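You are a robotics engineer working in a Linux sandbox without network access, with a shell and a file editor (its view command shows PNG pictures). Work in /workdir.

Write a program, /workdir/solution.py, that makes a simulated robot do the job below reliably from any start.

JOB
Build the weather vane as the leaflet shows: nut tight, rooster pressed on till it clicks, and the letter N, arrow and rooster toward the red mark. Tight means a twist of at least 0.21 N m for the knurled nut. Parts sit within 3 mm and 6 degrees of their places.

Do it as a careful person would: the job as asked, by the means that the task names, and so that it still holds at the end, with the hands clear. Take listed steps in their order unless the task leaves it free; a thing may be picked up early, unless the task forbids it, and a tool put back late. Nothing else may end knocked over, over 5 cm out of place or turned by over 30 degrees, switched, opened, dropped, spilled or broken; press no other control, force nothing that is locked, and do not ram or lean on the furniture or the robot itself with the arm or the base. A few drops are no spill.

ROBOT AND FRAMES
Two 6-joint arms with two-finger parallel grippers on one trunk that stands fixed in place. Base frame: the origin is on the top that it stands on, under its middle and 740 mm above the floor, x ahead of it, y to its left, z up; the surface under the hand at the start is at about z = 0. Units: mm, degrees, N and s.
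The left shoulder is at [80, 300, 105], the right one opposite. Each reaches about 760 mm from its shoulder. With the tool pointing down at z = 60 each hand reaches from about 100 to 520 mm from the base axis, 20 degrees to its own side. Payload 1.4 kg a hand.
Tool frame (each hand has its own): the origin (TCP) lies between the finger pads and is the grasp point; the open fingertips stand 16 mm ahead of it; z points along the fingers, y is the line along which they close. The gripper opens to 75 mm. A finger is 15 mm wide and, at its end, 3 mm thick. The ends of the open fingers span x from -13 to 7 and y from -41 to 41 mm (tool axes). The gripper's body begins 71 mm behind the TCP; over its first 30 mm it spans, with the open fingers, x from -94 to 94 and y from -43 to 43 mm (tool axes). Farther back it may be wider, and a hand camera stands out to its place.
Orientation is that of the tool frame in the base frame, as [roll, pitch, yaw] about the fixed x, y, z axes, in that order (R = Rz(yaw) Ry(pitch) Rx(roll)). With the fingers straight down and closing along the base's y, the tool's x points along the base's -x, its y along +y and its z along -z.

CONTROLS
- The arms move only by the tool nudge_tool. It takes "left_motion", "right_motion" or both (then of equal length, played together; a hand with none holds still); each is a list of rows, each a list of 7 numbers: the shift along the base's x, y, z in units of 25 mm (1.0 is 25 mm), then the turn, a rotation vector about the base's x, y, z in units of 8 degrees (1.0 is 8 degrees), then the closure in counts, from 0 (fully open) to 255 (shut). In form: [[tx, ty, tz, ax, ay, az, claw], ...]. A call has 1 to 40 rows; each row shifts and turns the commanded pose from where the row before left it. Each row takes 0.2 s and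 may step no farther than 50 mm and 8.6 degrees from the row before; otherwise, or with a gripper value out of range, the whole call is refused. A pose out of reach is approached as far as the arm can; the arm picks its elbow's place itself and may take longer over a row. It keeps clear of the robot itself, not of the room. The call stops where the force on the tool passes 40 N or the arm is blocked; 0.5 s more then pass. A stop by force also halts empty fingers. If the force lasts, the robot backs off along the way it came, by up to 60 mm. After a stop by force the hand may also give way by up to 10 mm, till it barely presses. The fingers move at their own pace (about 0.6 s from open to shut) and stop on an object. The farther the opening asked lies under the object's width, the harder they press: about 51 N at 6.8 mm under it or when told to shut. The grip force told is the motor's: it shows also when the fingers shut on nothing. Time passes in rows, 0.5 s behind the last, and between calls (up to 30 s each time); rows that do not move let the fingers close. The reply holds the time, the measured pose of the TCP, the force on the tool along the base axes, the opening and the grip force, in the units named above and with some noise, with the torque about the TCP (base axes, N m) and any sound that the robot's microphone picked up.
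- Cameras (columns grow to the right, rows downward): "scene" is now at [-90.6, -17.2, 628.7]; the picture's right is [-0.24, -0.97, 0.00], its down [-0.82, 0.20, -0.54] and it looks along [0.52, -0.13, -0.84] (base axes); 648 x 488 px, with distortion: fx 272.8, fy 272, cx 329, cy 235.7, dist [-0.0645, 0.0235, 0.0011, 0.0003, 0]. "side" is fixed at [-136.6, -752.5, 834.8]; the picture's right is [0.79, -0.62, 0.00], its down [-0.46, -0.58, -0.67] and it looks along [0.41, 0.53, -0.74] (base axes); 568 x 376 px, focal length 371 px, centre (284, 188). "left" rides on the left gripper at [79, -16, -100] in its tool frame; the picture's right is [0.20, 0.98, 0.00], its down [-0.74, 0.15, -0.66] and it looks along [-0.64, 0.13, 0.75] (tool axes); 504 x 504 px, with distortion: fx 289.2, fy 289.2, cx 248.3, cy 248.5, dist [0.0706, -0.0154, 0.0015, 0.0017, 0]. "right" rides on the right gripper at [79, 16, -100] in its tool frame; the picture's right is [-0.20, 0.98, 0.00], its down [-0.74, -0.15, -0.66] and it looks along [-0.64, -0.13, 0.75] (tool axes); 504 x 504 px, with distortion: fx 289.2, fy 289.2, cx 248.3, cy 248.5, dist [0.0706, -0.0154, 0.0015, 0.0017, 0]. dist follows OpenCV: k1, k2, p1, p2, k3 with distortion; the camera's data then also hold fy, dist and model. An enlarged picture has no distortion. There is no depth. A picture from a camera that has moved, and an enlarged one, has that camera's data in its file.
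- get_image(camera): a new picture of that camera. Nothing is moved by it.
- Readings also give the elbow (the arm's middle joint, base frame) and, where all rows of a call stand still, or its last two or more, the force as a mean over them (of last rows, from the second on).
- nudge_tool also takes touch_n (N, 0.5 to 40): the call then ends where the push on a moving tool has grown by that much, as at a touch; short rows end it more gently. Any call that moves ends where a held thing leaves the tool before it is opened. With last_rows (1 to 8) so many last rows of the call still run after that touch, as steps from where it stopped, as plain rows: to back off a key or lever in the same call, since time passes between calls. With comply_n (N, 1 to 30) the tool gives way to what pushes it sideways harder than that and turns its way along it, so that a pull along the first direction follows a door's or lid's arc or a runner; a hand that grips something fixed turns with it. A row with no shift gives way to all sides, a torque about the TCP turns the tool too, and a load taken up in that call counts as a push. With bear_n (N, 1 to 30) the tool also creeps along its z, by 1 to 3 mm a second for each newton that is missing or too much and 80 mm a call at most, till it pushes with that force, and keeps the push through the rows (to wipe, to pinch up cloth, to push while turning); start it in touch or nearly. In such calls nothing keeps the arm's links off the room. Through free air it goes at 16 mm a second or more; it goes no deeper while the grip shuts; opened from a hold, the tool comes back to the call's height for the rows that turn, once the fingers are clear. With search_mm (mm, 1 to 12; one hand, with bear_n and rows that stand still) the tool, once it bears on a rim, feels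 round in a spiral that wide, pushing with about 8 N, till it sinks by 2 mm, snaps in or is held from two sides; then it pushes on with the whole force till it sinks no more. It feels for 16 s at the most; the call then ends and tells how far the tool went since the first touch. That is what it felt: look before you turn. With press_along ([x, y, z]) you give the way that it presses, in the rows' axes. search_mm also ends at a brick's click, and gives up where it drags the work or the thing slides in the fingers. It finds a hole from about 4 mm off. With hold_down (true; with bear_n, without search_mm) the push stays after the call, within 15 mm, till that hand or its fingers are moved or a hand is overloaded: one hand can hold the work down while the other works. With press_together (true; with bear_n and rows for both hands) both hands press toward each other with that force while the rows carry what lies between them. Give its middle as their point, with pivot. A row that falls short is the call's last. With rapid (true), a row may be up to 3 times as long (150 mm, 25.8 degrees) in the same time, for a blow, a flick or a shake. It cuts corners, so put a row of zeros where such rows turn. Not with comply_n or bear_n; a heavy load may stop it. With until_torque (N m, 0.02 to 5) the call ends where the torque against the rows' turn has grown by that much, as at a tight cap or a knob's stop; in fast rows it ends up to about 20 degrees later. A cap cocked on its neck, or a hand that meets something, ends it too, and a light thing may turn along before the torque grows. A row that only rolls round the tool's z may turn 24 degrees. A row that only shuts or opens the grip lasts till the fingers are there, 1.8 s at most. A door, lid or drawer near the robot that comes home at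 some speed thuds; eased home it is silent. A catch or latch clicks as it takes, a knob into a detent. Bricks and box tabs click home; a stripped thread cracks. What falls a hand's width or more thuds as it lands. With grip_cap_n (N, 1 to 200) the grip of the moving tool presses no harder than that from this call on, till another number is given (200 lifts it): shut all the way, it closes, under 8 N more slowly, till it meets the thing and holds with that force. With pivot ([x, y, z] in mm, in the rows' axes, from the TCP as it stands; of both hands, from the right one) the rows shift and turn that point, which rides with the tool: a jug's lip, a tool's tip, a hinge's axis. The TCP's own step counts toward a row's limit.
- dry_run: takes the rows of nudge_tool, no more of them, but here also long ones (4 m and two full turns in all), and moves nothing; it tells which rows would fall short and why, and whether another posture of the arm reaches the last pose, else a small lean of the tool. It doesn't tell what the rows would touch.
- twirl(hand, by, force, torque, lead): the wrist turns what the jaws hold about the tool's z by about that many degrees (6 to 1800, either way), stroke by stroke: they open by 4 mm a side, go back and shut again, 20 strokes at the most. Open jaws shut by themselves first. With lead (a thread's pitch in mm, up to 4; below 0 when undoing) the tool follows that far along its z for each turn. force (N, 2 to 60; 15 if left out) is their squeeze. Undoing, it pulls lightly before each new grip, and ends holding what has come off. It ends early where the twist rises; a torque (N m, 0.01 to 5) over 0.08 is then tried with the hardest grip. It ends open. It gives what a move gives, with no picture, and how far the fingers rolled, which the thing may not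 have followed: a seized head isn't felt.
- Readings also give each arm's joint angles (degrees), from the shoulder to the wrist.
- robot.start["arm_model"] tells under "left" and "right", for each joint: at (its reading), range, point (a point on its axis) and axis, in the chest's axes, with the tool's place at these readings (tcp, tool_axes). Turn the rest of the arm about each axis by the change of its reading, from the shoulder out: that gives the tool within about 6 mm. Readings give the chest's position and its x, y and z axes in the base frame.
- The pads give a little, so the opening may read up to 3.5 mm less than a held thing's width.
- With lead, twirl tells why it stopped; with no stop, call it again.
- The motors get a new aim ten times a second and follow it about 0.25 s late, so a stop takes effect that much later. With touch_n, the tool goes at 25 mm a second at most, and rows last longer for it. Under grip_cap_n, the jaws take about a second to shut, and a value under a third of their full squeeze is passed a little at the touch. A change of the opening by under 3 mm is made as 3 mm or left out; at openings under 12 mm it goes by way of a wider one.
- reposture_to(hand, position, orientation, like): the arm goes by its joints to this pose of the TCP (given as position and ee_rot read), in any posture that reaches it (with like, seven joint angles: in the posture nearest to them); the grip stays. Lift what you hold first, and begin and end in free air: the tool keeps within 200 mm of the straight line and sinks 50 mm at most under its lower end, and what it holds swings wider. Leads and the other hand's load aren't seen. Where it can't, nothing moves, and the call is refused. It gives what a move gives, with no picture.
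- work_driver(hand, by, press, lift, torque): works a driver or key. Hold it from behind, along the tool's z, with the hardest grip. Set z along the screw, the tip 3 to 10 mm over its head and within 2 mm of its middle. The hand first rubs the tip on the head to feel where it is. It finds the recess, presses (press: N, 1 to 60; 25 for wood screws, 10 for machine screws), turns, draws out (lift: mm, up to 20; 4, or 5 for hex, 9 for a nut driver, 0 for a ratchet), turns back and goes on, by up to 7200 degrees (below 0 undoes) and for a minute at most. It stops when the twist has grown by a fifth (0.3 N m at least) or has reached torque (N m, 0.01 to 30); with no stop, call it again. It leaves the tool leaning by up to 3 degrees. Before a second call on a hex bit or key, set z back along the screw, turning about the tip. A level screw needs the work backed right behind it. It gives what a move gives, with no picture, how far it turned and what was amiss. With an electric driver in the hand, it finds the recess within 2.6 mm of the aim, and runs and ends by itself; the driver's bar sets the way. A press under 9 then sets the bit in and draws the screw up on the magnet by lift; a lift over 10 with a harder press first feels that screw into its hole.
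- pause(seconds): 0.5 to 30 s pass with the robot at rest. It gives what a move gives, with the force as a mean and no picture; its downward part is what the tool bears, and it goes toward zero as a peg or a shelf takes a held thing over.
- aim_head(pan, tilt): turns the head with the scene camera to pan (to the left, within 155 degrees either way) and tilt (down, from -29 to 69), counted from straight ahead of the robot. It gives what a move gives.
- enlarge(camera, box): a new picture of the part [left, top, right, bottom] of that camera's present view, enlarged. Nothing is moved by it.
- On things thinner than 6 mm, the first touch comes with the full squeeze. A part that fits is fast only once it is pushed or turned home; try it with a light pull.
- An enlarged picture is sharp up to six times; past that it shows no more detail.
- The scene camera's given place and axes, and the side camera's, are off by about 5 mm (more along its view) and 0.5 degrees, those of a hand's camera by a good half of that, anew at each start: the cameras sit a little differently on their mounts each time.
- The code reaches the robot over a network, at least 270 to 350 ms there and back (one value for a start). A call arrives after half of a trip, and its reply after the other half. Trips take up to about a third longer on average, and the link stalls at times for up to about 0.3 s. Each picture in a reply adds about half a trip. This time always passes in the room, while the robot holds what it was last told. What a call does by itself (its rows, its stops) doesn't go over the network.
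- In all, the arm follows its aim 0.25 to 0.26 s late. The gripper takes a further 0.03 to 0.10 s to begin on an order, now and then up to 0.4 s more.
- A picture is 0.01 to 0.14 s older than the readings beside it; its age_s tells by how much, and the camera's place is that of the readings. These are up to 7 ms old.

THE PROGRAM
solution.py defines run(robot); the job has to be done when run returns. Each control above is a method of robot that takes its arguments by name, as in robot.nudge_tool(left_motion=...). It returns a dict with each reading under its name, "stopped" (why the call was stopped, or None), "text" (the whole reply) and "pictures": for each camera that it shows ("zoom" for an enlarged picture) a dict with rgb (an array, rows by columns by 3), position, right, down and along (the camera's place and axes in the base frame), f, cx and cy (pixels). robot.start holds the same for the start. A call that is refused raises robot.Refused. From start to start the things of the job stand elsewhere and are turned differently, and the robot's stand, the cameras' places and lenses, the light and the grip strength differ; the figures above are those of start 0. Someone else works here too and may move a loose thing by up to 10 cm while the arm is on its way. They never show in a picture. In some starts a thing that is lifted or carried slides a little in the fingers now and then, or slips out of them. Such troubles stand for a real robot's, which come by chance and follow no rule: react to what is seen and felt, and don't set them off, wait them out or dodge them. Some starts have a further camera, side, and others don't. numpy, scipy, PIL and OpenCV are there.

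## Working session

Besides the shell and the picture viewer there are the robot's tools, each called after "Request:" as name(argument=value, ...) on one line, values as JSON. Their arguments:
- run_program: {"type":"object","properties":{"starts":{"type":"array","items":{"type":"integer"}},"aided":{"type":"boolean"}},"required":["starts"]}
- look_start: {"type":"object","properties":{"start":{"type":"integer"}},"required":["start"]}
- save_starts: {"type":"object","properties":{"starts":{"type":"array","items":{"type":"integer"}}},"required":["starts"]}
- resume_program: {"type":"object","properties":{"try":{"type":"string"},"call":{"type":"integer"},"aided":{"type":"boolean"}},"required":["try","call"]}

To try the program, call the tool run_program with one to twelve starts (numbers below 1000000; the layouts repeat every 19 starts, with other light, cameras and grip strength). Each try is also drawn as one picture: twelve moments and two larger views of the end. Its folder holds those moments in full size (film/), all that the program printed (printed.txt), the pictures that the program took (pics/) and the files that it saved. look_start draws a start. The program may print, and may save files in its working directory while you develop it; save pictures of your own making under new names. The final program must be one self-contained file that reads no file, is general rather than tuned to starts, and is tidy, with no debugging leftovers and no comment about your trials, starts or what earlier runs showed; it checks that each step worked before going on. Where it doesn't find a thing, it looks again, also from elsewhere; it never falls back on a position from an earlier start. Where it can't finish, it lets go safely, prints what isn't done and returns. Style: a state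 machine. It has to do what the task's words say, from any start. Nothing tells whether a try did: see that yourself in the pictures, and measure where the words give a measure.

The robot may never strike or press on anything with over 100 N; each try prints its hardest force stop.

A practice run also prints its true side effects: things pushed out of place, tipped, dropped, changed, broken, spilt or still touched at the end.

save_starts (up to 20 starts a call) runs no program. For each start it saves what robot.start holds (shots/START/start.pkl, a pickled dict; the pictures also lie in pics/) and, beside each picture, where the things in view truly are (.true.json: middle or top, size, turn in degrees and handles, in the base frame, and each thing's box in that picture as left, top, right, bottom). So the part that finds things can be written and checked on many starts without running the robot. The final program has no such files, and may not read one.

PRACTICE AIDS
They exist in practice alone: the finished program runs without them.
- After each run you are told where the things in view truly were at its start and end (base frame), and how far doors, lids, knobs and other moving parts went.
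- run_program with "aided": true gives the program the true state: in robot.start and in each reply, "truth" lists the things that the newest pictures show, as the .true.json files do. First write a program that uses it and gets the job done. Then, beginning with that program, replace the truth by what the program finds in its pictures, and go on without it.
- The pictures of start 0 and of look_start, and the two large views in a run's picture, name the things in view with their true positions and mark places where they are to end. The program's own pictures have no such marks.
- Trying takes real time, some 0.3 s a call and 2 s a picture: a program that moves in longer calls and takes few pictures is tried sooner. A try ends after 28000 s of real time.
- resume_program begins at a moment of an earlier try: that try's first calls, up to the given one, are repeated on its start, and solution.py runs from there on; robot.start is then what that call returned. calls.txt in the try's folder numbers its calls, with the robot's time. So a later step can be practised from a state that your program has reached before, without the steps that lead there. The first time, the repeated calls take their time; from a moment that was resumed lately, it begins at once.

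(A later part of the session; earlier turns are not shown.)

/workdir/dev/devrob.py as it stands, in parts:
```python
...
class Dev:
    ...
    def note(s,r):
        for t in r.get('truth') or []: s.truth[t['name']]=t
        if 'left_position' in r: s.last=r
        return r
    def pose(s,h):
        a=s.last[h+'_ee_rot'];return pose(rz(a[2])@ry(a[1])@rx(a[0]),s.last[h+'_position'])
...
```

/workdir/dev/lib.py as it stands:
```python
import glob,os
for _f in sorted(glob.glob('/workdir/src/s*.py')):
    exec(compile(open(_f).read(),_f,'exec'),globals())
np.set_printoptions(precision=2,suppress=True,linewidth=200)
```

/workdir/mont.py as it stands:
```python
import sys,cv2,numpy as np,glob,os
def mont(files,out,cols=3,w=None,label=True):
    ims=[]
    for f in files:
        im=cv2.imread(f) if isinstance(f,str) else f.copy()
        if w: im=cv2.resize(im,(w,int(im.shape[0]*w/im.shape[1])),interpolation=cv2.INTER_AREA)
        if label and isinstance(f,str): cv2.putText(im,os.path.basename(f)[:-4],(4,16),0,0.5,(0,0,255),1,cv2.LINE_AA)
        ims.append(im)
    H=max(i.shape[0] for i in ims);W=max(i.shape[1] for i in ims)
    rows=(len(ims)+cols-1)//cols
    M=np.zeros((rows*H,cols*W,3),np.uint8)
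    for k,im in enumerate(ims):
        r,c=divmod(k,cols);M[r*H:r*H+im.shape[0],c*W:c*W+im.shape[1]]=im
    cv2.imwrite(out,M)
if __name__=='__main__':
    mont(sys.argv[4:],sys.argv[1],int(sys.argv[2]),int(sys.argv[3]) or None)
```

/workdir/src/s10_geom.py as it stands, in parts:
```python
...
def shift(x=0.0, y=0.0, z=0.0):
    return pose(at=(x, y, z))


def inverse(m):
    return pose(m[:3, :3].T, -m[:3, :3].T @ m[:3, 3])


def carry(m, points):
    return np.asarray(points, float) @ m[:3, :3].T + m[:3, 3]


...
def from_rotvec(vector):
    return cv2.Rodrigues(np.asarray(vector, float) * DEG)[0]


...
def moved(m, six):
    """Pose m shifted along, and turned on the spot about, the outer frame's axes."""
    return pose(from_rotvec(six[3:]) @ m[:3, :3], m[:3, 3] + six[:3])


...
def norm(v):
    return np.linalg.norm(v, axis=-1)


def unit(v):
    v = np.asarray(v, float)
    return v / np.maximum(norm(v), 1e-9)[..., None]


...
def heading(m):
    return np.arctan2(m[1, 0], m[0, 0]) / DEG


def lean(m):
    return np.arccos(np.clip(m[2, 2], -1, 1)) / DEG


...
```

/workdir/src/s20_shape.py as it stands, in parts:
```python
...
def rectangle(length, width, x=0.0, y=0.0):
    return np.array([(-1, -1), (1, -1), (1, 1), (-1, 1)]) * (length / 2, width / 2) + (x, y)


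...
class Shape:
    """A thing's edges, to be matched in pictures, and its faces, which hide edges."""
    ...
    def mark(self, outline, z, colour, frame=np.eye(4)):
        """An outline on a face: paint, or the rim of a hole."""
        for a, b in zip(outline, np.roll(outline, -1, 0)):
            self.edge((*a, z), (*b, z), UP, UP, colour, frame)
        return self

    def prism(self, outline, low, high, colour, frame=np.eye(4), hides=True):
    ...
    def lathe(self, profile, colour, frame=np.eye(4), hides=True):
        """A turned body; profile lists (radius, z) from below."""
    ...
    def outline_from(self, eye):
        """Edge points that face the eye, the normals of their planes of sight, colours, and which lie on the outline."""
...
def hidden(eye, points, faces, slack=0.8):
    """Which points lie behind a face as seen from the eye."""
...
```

Request:
run_program(starts=[10,15], aided=true)

```text
start 10: the program ran to its end; ended at 127 s after 109 calls; force stops 0; side effects: none; picture: runs/005_start10/film.png
truly, at the start (base frame, mm): vane mast middle [392.0, 77.0, 115.0], turned -86.0 degrees; spacer sleeve middle [239.0, -69.0, 13.0], turned 88.0 degrees; large copper ball middle [498.0, -200.0, 25.0], turned 162.0 degrees; compass cross middle [292.0, -429.0, 12.0], turned -57.0 degrees; north letter middle [294.0, 180.0, 41.0], turned -86.0 degrees; east letter middle [303.0, 60.0, 41.0], turned -86.0 degrees; south letter middle [289.0, 240.0, 41.0], turned -86.0 degrees; west letter middle [299.0, 120.0, 41.0], turned -86.0 degrees; small copper ball middle [540.0, -286.0, 16.0], turned -19.0 degrees; vane arrow middle [517.0, 5.0, 23.0], turned 65.0 degrees; knurled nut middle [386.0, -255.0, 7.0], turned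 118.0 degrees; copper rooster middle [382.0, 216.0, 70.0], turned -86.0 degrees; letter holder middle [341.0, 154.0, 22.0], turned -86.0 degrees; arrow stand middle [500.0, 170.0, 16.0], turned -90.0 degrees; weather vane leaflet middle [718.0, -416.0, 133.0], turned -88.0 degrees; porch watering can middle [740.0, 300.0, 151.0], turned -85.0 degrees
truly, at the end (base frame, mm): vane mast middle [392.0, 77.0, 115.0], turned -86.0 degrees; spacer sleeve middle [239.0, -69.0, 13.0], turned 88.0 degrees; large copper ball middle [498.0, -200.0, 25.0], turned 162.0 degrees; compass cross middle [292.0, -429.0, 12.0], turned -57.0 degrees; north letter middle [294.0, 180.0, 41.0], turned -86.0 degrees; east letter middle [303.0, 60.0, 41.0], turned -86.0 degrees; south letter middle [289.0, 240.0, 41.0], turned -86.0 degrees; west letter middle [299.0, 120.0, 41.0], turned -86.0 degrees; small copper ball middle [540.0, -286.0, 16.0], turned -19.0 degrees; vane arrow middle [517.0, 5.0, 23.0], turned 65.0 degrees; knurled nut middle [386.0, -255.0, 7.0], turned 118.0 degrees; copper rooster middle [382.0, 216.0, 70.0], turned -86.0 degrees; letter holder middle [341.0, 154.0, 22.0], turned -86.0 degrees; arrow stand middle [500.0, 170.0, 16.0], turned -90.0 degrees
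base [ 390.17 -107.9    24.  ]
right 66.3674807548523
left 123.4707989692688

start 15: the program ran to its end; ended at 125 s after 109 calls; force stops 0; side effects: none; picture: runs/005_start15/film.png
truly, at the start (base frame, mm): vane mast middle [397.0, 248.0, 115.0], turned -72.0 degrees; spacer sleeve middle [343.0, 101.0, 13.0], turned -144.0 degrees; large copper ball middle [242.0, -236.0, 25.0], turned 110.0 degrees; compass cross middle [428.0, -298.0, 12.0], turned 137.0 degrees; north letter middle [277.0, 325.0, 41.0], turned -72.0 degrees; east letter middle [314.0, 211.0, 41.0], turned -72.0 degrees; south letter middle [259.0, 382.0, 41.0], turned -72.0 degrees; west letter middle [296.0, 268.0, 41.0], turned -72.0 degrees; small copper ball middle [268.0, -25.0, 16.0], turned -177.0 degrees; vane arrow middle [567.0, 174.0, 23.0], turned -66.0 degrees; knurled nut middle [133.0, -211.0, 7.0], turned -100.0 degrees; copper rooster middle [354.0, 381.0, 70.0], turned -72.0 degrees; letter holder middle [329.0, 310.0, 22.0], turned -72.0 degrees; arrow stand middle [519.0, 223.0, 16.0], turned -85.0 degrees; weather vane leaflet middle [699.0, -235.0, 133.0], turned -91.0 degrees; porch watering can middle [740.0, 400.0, 151.0], turned -85.0 degrees
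truly, at the end (base frame, mm): vane mast middle [397.0, 248.0, 115.0], turned -72.0 degrees; spacer sleeve middle [343.0, 101.0, 13.0], turned -144.0 degrees; large copper ball middle [242.0, -236.0, 25.0], turned 110.0 degrees; compass cross middle [428.0, -298.0, 12.0], turned 137.0 degrees; north letter middle [277.0, 325.0, 41.0], turned -72.0 degrees; east letter middle [314.0, 211.0, 41.0], turned -72.0 degrees; south letter middle [259.0, 382.0, 41.0], turned -72.0 degrees; west letter middle [296.0, 268.0, 41.0], turned -72.0 degrees; small copper ball middle [268.0, -25.0, 16.0], turned -177.0 degrees; vane arrow middle [567.0, 174.0, 23.0], turned -66.0 degrees; knurled nut middle [133.0, -211.0, 7.0], turned -100.0 degrees; copper rooster middle [354.0, 381.0, 70.0], turned -72.0 degrees; letter holder middle [329.0, 310.0, 22.0], turned -72.0 degrees; arrow stand middle [519.0, 223.0, 16.0], turned -85.0 degrees
base [397.96  -2.46  24.  ]
right 64.76160335540771
left 124.17170739173889
```

```bash
cd /workdir; python3 mont.py v/a.png 6 320 $(ls runs/005_start10/pics/*zoom.png | awk 'NR%2==0' | head -24)
```

```text
(no output)
```

View /workdir/v/a.png

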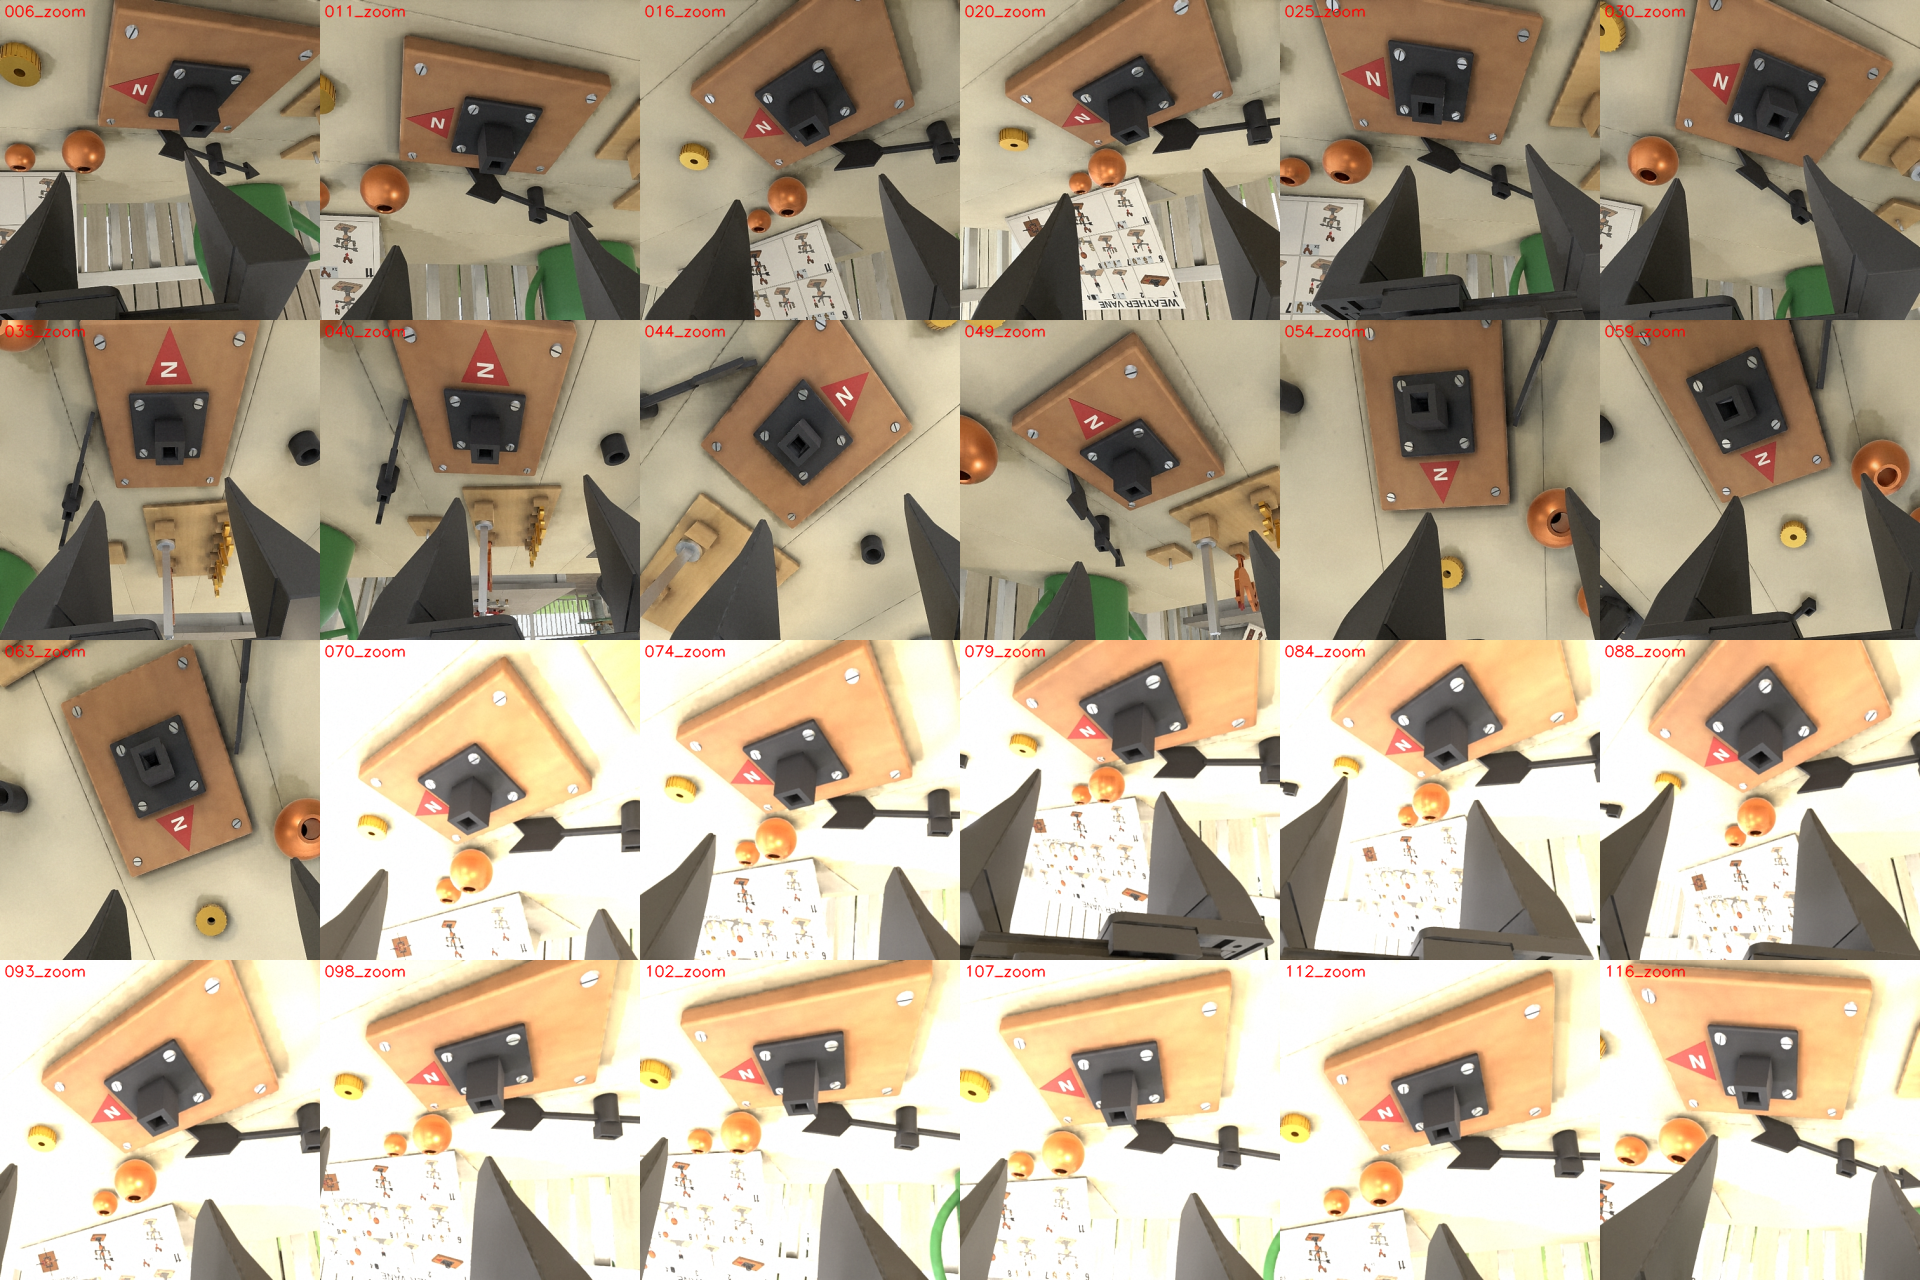

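```bash
cd /workdir/src; cat > s30_vision.py <<'EOF'
# ---------------------------------------------------------------- matching shapes to pictures

class View:
    """One picture, free of distortion, with the camera's pose as the robot gives it."""

    def __init__(self, picture):
        self.given = pose(np.array([picture[axis] for axis in ("right", "down", "along")]).T, picture["position"])
        left, _, right = np.linalg.svd(self.given[:3, :3])
        self.given[:3, :3] = left @ right
        self.focal = np.array([picture["f"], picture.get("fy", picture["f"])])
        self.centre = np.array([picture["cx"], picture["cy"]]) - 0.5
        self.rgb = np.ascontiguousarray(picture["rgb"])
        self.size = np.array(self.rgb.shape[1::-1])
        self.valid = np.ones(self.rgb.shape[:2], np.uint8)
        if "dist" in picture:
            matrix = np.r_[np.c_[np.diag(self.focal), self.centre], [(0, 0, 1)]]
            maps = cv2.initUndistortRectifyMap(matrix, np.array(picture["dist"], float), None, matrix,
                                               tuple(self.size), cv2.CV_32FC1)
            self.rgb = cv2.remap(self.rgb, *maps, cv2.INTER_CUBIC, borderMode=cv2.BORDER_REPLICATE)
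            self.valid = cv2.remap(self.valid, *maps, cv2.INTER_NEAREST)
        self._slopes = {}

    def slopes(self, blur):
        """Gradients along columns and rows of the three colours, on a scale that favours dark tones."""
        if blur not in self._slopes:
            tone = cv2.GaussianBlur(np.log(self.rgb.astype(np.float32) + 40), (0, 0), blur)
            self._slopes[blur] = [cv2.Sobel(tone, -1, *axis, ksize=3, scale=blur / 8) for axis in ((1, 0), (0, 1))]
        return self._slopes[blur]

    def project(self, points):
        """Pixels of points given in the camera's frame."""
        return points[..., :2] / points[..., 2:] * self.focal + self.centre

    def ray(self, pixels):
        return np.concatenate([(pixels - self.centre) / self.focal, np.ones(np.shape(pixels)[:-1] + (1,))], -1)

    def shows(self, pixels, border=3):
        return ((pixels > border) & (pixels < self.size - 1 - border)).all(-1)


def sample(image, pixels):
    pixels = pixels.astype(np.float32)
    return cv2.remap(image, pixels[..., 0], pixels[..., 1], cv2.INTER_LINEAR)


class Edges:
    """The edges of one shape that a view should show; poses are given in the camera's frame."""

    def __init__(self, view, shape, where, faces, most=500):
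        self.view = view
        points, normals, colours, outer = shape.outline_from(inverse(where)[:3, 3])
        seen = carry(where, points)
        keep = np.flatnonzero(seen[:, 2] > 20)
        keep = keep[view.shows(view.project(seen[keep]))]
        self.in_frame = len(keep) / max(len(points), 1)
        if len(keep) > most:
            keep = np.random.default_rng(0).choice(keep, most, replace=False)
        count = len(keep)
        keep = keep[~hidden(np.zeros(3), seen[keep], faces)]
        self.unhidden = len(keep) / max(count, 1)
        self.points, self.colours, self.outer = points[keep], colours[keep], outer[keep]
        self.pixels = view.project(seen[keep])
        self.normals = unit((normals[keep] @ where[:3, :3].T)[:, :2] / view.focal)
        self.scale = view.focal[0] / np.median(seen[keep, 2]) if len(keep) else 1.0  # pixels to the mm

    def search(self, reach):
        """Finds, along each edge point's normal, where the picture has edges of that direction."""
        blur = 1.0 if reach < 9 else 1.5
        steps = np.arange(-np.ceil(reach) - 1, np.ceil(reach) + 2)
        line = self.pixels[:, None] + self.normals[:, None] * steps[:, None]
        tangent = self.normals[:, None, ::-1] * (1, -1)
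        gx, gy = (sum(sample(slope, line + k * tangent) for k in (-1.5, 0, 1.5)) / 3 for slope in self.view.slopes(blur))
        nx, ny = self.normals.T[:, :, None, None]
        across, along = norm(gx * nx + gy * ny), norm(gx * ny - gy * nx)
        before, here, after = across[:, :-2], across[:, 1:-1], across[:, 2:]
        peak = (here >= before) & (here > after) & (here > 2 * along[:, 1:-1])
        self.strength = peak * here ** 3 / (here ** 3 + 0.022 ** 3) * (0.5 + here / (here + 0.15))
        self.offsets = steps[1:-1] + peak * 0.5 * (after - before) / np.maximum(2 * here - before - after, 1e-9)

    def pull(self, where, spread):
        """For the shape at this pose: each point's miss in pixels, its weight, and its slopes for a small motion."""
        seen = carry(where, self.points)
        at = dot(self.view.project(seen) - self.pixels, self.normals)
        misses = self.offsets - at[:, None]
        votes = self.strength * np.exp(-0.5 * (misses / spread) ** 2)
        total = votes.sum(1)
        lateral = self.normals * self.view.focal / seen[:, 2:]
        slope = np.c_[lateral, -dot(lateral, seen[:, :2]) / seen[:, 2]]
        return (dot(votes, misses) / (total + 1e-12), total / (total + 0.3),
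                np.c_[slope, np.cross(seen - where[:3, 3], slope) * DEG])

    def support(self, where):
        """The share of edge points that have an edge of the picture right at them."""
        if not len(self.points):
            return 0.0
        at = dot(self.view.project(carry(where, self.points)) - self.pixels, self.normals)
        close = np.abs(self.offsets - at[:, None]) < max(1.2, 0.35 * self.scale)
        return float(((self.strength * close).max(1) > 0.25).mean())


def edges_of(view, things, others, most=500):
    """Edges for each (shape, pose) of things, which hide one another and are hidden by the others."""
    faces = np.vstack([carry(where, shape.faces) for shape, where in things + others])
    return [Edges(view, shape, where, faces, most) for shape, where in things]


def best_shift(view, edges, reach):
    """The shift in pixels, up to reach, that lays the edges best on those of the picture, and its score."""
    pixels, normals = (np.vstack([getattr(e, name) for e in edges]) for name in ("pixels", "normals"))
    if len(pixels) < 10:
        return np.zeros(2), 0.0
    stride = int(np.clip(reach / 15, 1, 4))
    gx, gy = (slope[::stride, ::stride] for slope in view.slopes(1.0 if stride == 1 else 0.75 * stride))
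    span = int(reach / stride) + 1
    bins = np.round(np.arctan2(normals[:, 1], normals[:, 0]) / DEG / 15).astype(int) % 12
    score = np.zeros((2 * span + 1, 2 * span + 1), np.float32)
    for k in np.unique(bins):
        nx, ny = np.float32(np.cos(k * 15 * DEG)), np.float32(np.sin(k * 15 * DEG))
        response = np.maximum(norm(gx * nx + gy * ny) - 1.5 * norm(gx * ny - gy * nx), 0)
        response = np.pad(response / (response + 0.06), span + 1)
        for x, y in np.round(pixels[bins == k] / stride).astype(int) + 1:
            score += response[y:y + 2 * span + 1, x:x + 2 * span + 1]
    y, x = np.unravel_index(score.argmax(), score.shape)
    return (np.array([x, y]) - span) * float(stride), float(score.max()) / len(pixels)


def fit(layout, start, mean, information, reaches=(4.0, 1.5), worth=25):
    """Adjusts parameters until the shapes' edges lie on the pictures' edges.

    layout(x) lists, for each picture, (view, things, others) with poses in the camera's frame; mean and information
    state what is known beforehand; reaches are the search distances in mm of successive rounds. Returns the
    parameters, their information, and for each picture and thing its Edges with the support that they found.
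    """
    x = np.array(start, float)
    for reach in reaches:
        scenes = layout(x)
        edges = [e for scene in scenes for e in edges_of(*scene)]
        base = [where for _, things, _ in scenes for _, where in things]
        motion = np.zeros((len(edges), 6, len(x)))
        for k, step in enumerate(np.eye(len(x)) * 1e-3):
            for n, where in enumerate(w for _, things, _ in layout(x + step) for _, w in things):
                spin = where[:3, :3] @ base[n][:3, :3].T
                motion[n, :, k] = np.r_[where[:3, 3] - base[n][:3, 3], spin[[2, 0, 1], [1, 2, 0]] / DEG] * 1e3
        used = [n for n, e in enumerate(edges) if len(e.points) >= 6]
        for n in used:
            edges[n].reach = float(np.clip(reach * edges[n].scale, 3, 40))
            edges[n].search(edges[n].reach)
        origin = x
        for share in (0.6, 0.6, 0.45, 0.45, 0.3, 0.3, 0.2, 0.2, 0.2):
            total, drive = information.copy(), information @ (mean - x)
            for n in used:
                e = edges[n]
                miss, weight, slope = e.pull(moved(base[n], motion[n] @ (x - origin)), max(e.reach * share, 0.8))
                noise = np.hypot(0.4, 0.12 * e.scale)
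                weight = weight * min(1, worth / (weight.sum() + 1e-9)) / noise ** 2
                slope = slope @ motion[n]
                total += slope.T @ (slope * weight[:, None])
                drive += slope.T @ (weight * miss)
            x = x + np.linalg.solve(total, drive)
    for n, e in enumerate(edges):
        e.found = e.support(moved(base[n], motion[n] @ (x - origin))) if n in used else 0.0
    return x, total, edges


EOF
cat > ../dev/dv.py <<'EOF'
from devrob import *
sys_path=None
import sys;sys.path.insert(0,'/workdir')
from mont import mont
def draw(view,things,others=[],scale=1,gamma=0.7,crop=None,col=(0,255,0),most=3000):
    im=(255*(view.rgb[...,::-1]/255.)**gamma).astype(np.uint8)
    im=cv2.resize(im,None,fx=scale,fy=scale,interpolation=cv2.INTER_CUBIC)
    es=edges_of(view,list(things),list(others),most) if things else []
    for e in es:
        for u in e.pixels:
            u=(u+0.5)*scale-0.5;cv2.circle(im,(int(u[0]*16),int(u[1]*16)),8,col,-1,cv2.LINE_AA,4)
    if crop and es:
        P=np.vstack([e.pixels for e in es])*scale
        if len(P):
            a=np.maximum(P.min(0)-crop,0).astype(int);b=(P.max(0)+crop).astype(int);im=im[a[1]:b[1],a[0]:b[0]]
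    return im
def fitto(im,w,h=None):
    h=h or w;s=min(w/im.shape[1],h/im.shape[0]);return cv2.resize(im,None,fx=s,fy=s,interpolation=cv2.INTER_AREA if s<1 else cv2.INTER_CUBIC)
def readpose(st,h):
    a=st[h+'_ee_rot'];return pose(rz(a[2])@ry(a[1])@rx(a[0]),st[h+'_position'])
def info(*s): return np.diag(1/np.array(s,float)**2)
def finger0(gap,s):
    F=Shape()
    F.prism([(7,16),(-10,16),(-60,-48),(-94,-62),(-94,-70),(12,-70)],0,4,BLACK,pose(rx(90),(0,s*gap/2+(4 if s>0 else 0),0)))
    F.prism([(s*gap/2,16),(s*(gap/2+3),16),(s*(gap/2+8),-7),(s*(gap/2+25),-48),(s*(gap/2+25),-70),(s*gap/2,-70)],0,11,BLACK,pose(np.array([[0,0,1],[1,0,0],[0,1,0.]])))
    F.box(104,90,-100,-64,BLACK,-41)
    return F
def dimfit(make,p,obs,free,reach=1.5,rounds=3,prior=(50,50,50,50,50,50),verbose=True):
    """Joint fit of dimensions p (dict) and per-picture poses. obs: list of [view, where, others]."""
    p=dict(p)
    for it in range(rounds):
        sh=make(**p);A=np.eye(len(free))*0.05;b=np.zeros(len(free))
        alt=[]
        for k in free:
            q=dict(p);q[k]+=0.01;alt.append(make(**q))
        sup=[]
        for o in obs:
            view,where,others=o[:3];pr=o[3] if len(o)>3 else prior
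            x,_,es=fit(lambda x:[(view,[(sh,moved(where,x))],others)],np.zeros(6),np.zeros(6),info(*pr),(reach,))
            o[1]=where=moved(where,x);sup.append(es[0].found)
            if es[0].found<0.4: continue
            e=edges_of(view,[(sh,where)],others,1500)[0];e.search(max(3,reach*e.scale))
            miss,w,J=e.pull(where,max(1.2,0.35*e.scale));eye=inverse(where)[:3,3]
            from scipy.spatial import cKDTree
            P0=sh.outline_from(eye)[0];cols=[]
            for s2 in alt:
                P1=s2.outline_from(eye)[0];dd,ii=cKDTree(P1).query(e.points);dP=(P1[ii]-e.points)*(dd<0.05)[:,None]/0.01
                cols.append(dot(J[:,:3],dP@where[:3,:3].T))
            K=np.array(cols).T;w=w/np.hypot(0.4,0.12*e.scale)**2*25/w.sum()
            H=J.T@(J*w[:,None])+info(*pr);X=J.T@(K*w[:,None]);S=np.linalg.solve(H,X)
            A+=K.T@(K*w[:,None])-X.T@S;b+=K.T@(w*miss)-S.T@(J.T@(w*miss))
        dx=np.linalg.solve(A,b)*1.3
        for k,v in zip(free,dx): p[k]+=float(np.clip(v,-1.5,1.5))
    if verbose: print({k:(round(p[k],2),round(float(s),2)) for k,s in zip(free,np.sqrt(np.diag(np.linalg.inv(A))))},'support',np.round(np.percentile(sup,[0,25,50,100]),2))
    return p
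EOF
cat > ../dev/t2.py <<'EOF'
from dv import *
import time
def base(L=170,W=126,H=14,P=68,PH=18,S=26,SH=56,hole=13,sx=72.5,sy=52,sr=4.5,px=26,pr=4.5,t0=41,t1=81,tw=20,sh=16,ph=20):
    s=Shape(2).box(L,W,0,H,WOOD).box(P,P,H,PH,BLACK).box(S,S,PH,SH,BLACK).mark(rectangle(hole,hole),SH,BLACK)
    s.mark(np.array([(t0,tw),(t0,-tw),(t1,0)]),H,RED)
    for a in (1,-1):
        for b in (1,-1):
            s.lathe([(sr,H),(sr,sh)],STEEL,shift(a*sx,b*sy),False).lathe([(pr,PH),(pr,ph)],STEEL,shift(a*px,b*px),False)
    return s
if __name__=='__main__':
  allobs=[];ims=[]
  for run,B in (('005_start10',(390,-108)),('005_start15',(398,-2.5))):
    log=pickle.load(open(f'../runs/{run}/log.pkl','rb'));sh=base()
    v=View(log[0][2]);best=(0,)
    for yaw in range(-120,-60,3):
        W=inverse(v.given)@pose(rz(yaw),(*B,0));s,sc=best_shift(v,edges_of(v,[(sh,W)],[]),60)
        if sc>best[0]: best=(sc,yaw,moved(W,np.r_[s/v.focal*W[2,3],0,0,0,0]))
    W=best[2];x,_,e=fit(lambda x:[(v,[(sh,moved(W,x))],[])],np.zeros(6),np.zeros(6),info(20,20,20,2,2,5),(4,2,1))
    B=v.given@moved(W,x);print(B[:3,3],heading(B),lean(B),e[0].found);B=pose(rz(heading(B)),B[:3,3]*[1,1,0])
    allobs.append([v,moved(W,x),[],(50,)*6,run,'scene',None,B])
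    t=time.time()
    for tag,h,pic,st,tr in log[1:]:
        v=View(pic);C=inverse(v.given);W=C@B;oth=[(finger0(75,s),C@readpose(st,h)) for s in (1,-1)]
        best=(0,)
        for roll in (-4,0,4):
            W1=pose(from_rotvec(unit(W[:3,3])*roll))@W
            s,sc=best_shift(v,edges_of(v,[(sh,W1)],oth),60)
            if sc>best[0]: best=(sc,s,W1)
        sc,s,W1=best;u=v.project(W1[:3,3]);W1=pose(from_rotvec(np.cross(unit(v.ray(u)),unit(v.ray(u+s)))/DEG))@W1
        x,_,e=fit(lambda x:[(v,[(sh,moved(W1,x))],oth)],np.zeros(6),np.zeros(6),info(20,20,20,5,5,5),(8,4,2,1))
        allobs.append([v,moved(W1,x),oth,(50,)*6,run,h,st,B,e[0].found])
    print(time.time()-t,np.array([o[-1] for o in allobs[-52:]]))
  import inspect
  p={k:v.default for k,v in inspect.signature(base).parameters.items()}
  p=dimfit(base,p,allobs[::2],[k for k in p if k!='sx'],rounds=5)
  pickle.dump((p,allobs),open('/tmp/baseobs.pkl','wb'))
  sh=base(**p)
  mont([fitto(draw(o[0],[(sh,o[1])],o[2],2,crop=20),640,520) for o in [allobs[i] for i in (0,10,20,35,60,90)]],'../v/a.png',3)
EOF
cd ../dev; time python3 t2.py
```

```text
bash:  1359 Killed                     python3 t2.py

real	0m35.983s
user	0m17.698s
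sys	0m6.093s
```

View /workdir/v/a.png

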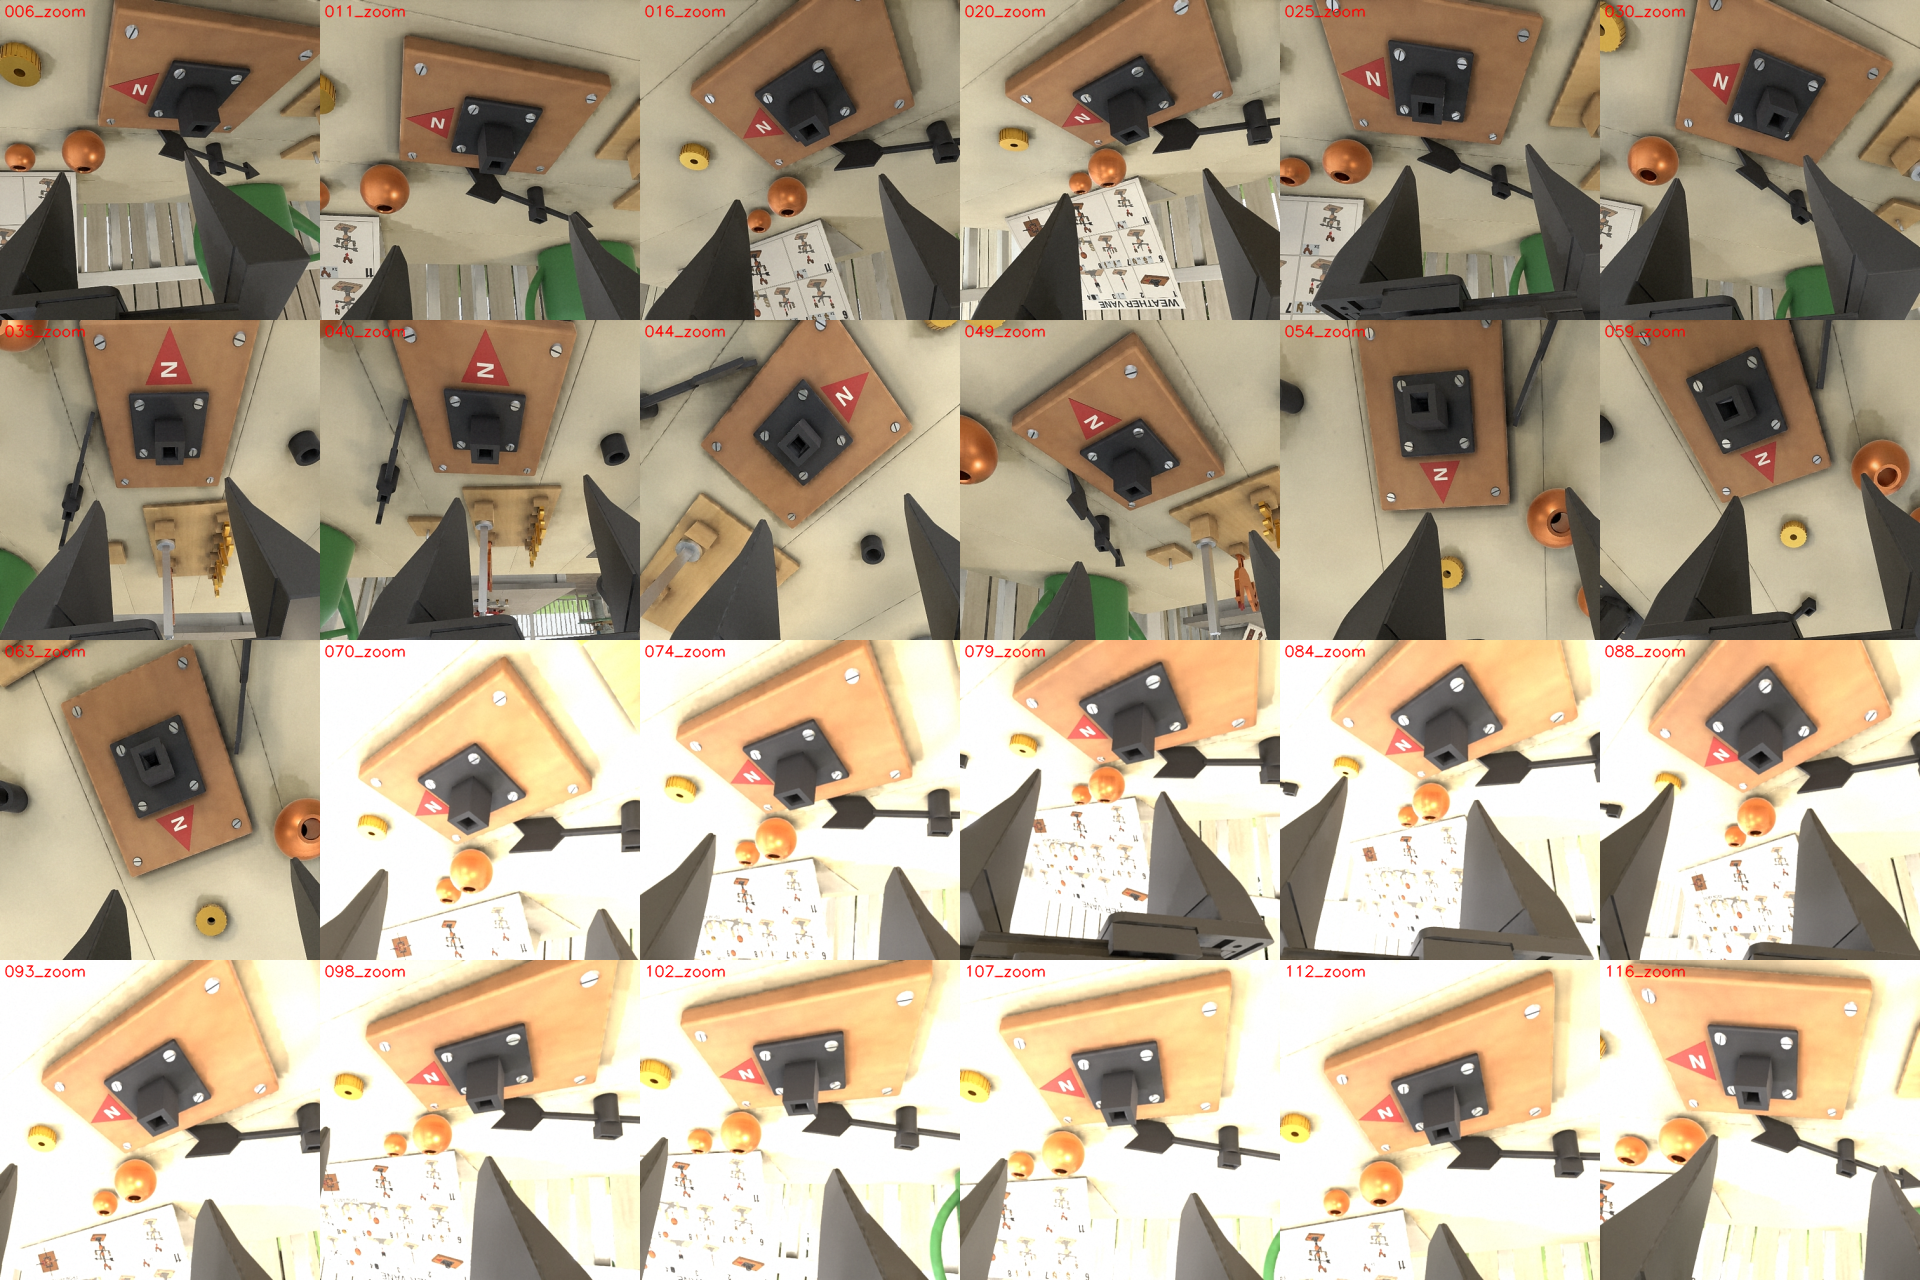

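```bash
cd /workdir/dev; cat >> dv.py <<'EOF'
_slopes0=View.slopes;_recent=[]
def _slopes(self,blur):
    if self in _recent: _recent.remove(self)
    _recent.append(self)
    while len(_recent)>10: _recent.pop(0)._slopes={}
    return _slopes0(self,blur)
View.slopes=_slopes
EOF
sed -i "s/  pickle.dump((p,allobs)/  for o in allobs: o[0]._slopes={}\n  pickle.dump((p,[o[1:2]+o[4:]+[o[0].given] for o in allobs])/" t2.py; sed -i "s/p=dimfit(base,p,allobs\[::2\],\[k for k in p if k!='sx'\],rounds=5)/p=dimfit(base,p,allobs[::2],[k for k in p if k!='sx'],rounds=5);dimfit(base,p,allobs,['L'],rounds=1)/" t2.py; rm ../v/a.png; time python3 t2.py
```

```text
[ 392.84 -101.18   -1.19] -90.10092559055254 0.7740647017477017 0.7235772357723578
4.570805788040161 [0.58 0.6  0.55 0.62 0.62 0.59 0.51 0.59 0.64 0.64 0.68 0.74 0.76 0.64 0.73 0.71 0.71 0.72 0.6  0.77 0.74 0.71 0.66 0.69 0.7  0.74 0.57 0.54 0.55 0.56 0.56 0.56 0.61 0.7  0.57 0.7  0.62 0.55 0.52
 0.55 0.52 0.53 0.54 0.57 0.6  0.61 0.62 0.61 0.54 0.49 0.47 0.62]
[397.28   2.94  -0.42] -90.05704814702645 3.2603045599837186 0.604887983706721
4.793246269226074 [0.54 0.55 0.5  0.52 0.57 0.57 0.6  0.64 0.61 0.8  0.61 0.6  0.7  0.71 0.64 0.66 0.64 0.62 0.67 0.75 0.64 0.59 0.72 0.7  0.67 0.73 0.55 0.64 0.58 0.58 0.51 0.5  0.53 0.52 0.57 0.52 0.45 0.63 0.58
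 0.53 0.71 0.74 0.64 0.63 0.59 0.55 0.59 0.56 0.72 0.71 0.62 0.71]
{'L': (169.19, 0.1), 'W': (129.38, 0.09), 'H': (14.0, 0.06), 'P': (69.51, 0.05), 'PH': (18.95, 0.07), 'S': (25.62, 0.04), 'SH': (54.97, 0.08), 'hole': (13.0, 4.47), 'sy': (52.27, 0.05), 'sr': (4.16, 0.03), 'px': (26.22, 0.03), 'pr': (4.46, 0.02), 't0': (41.06, 0.05), 't1': (81.82, 0.16), 'tw': (20.24, 0.08), 'sh': (15.35, 0.09), 'ph': (20.21, 0.08)} support [0.59 0.64 0.74 0.91]
{'L': (169.02, 0.04)} support [0.48 0.64 0.71 0.93]
real	0m22.697s
user	0m19.069s
sys	0m0.487s
```

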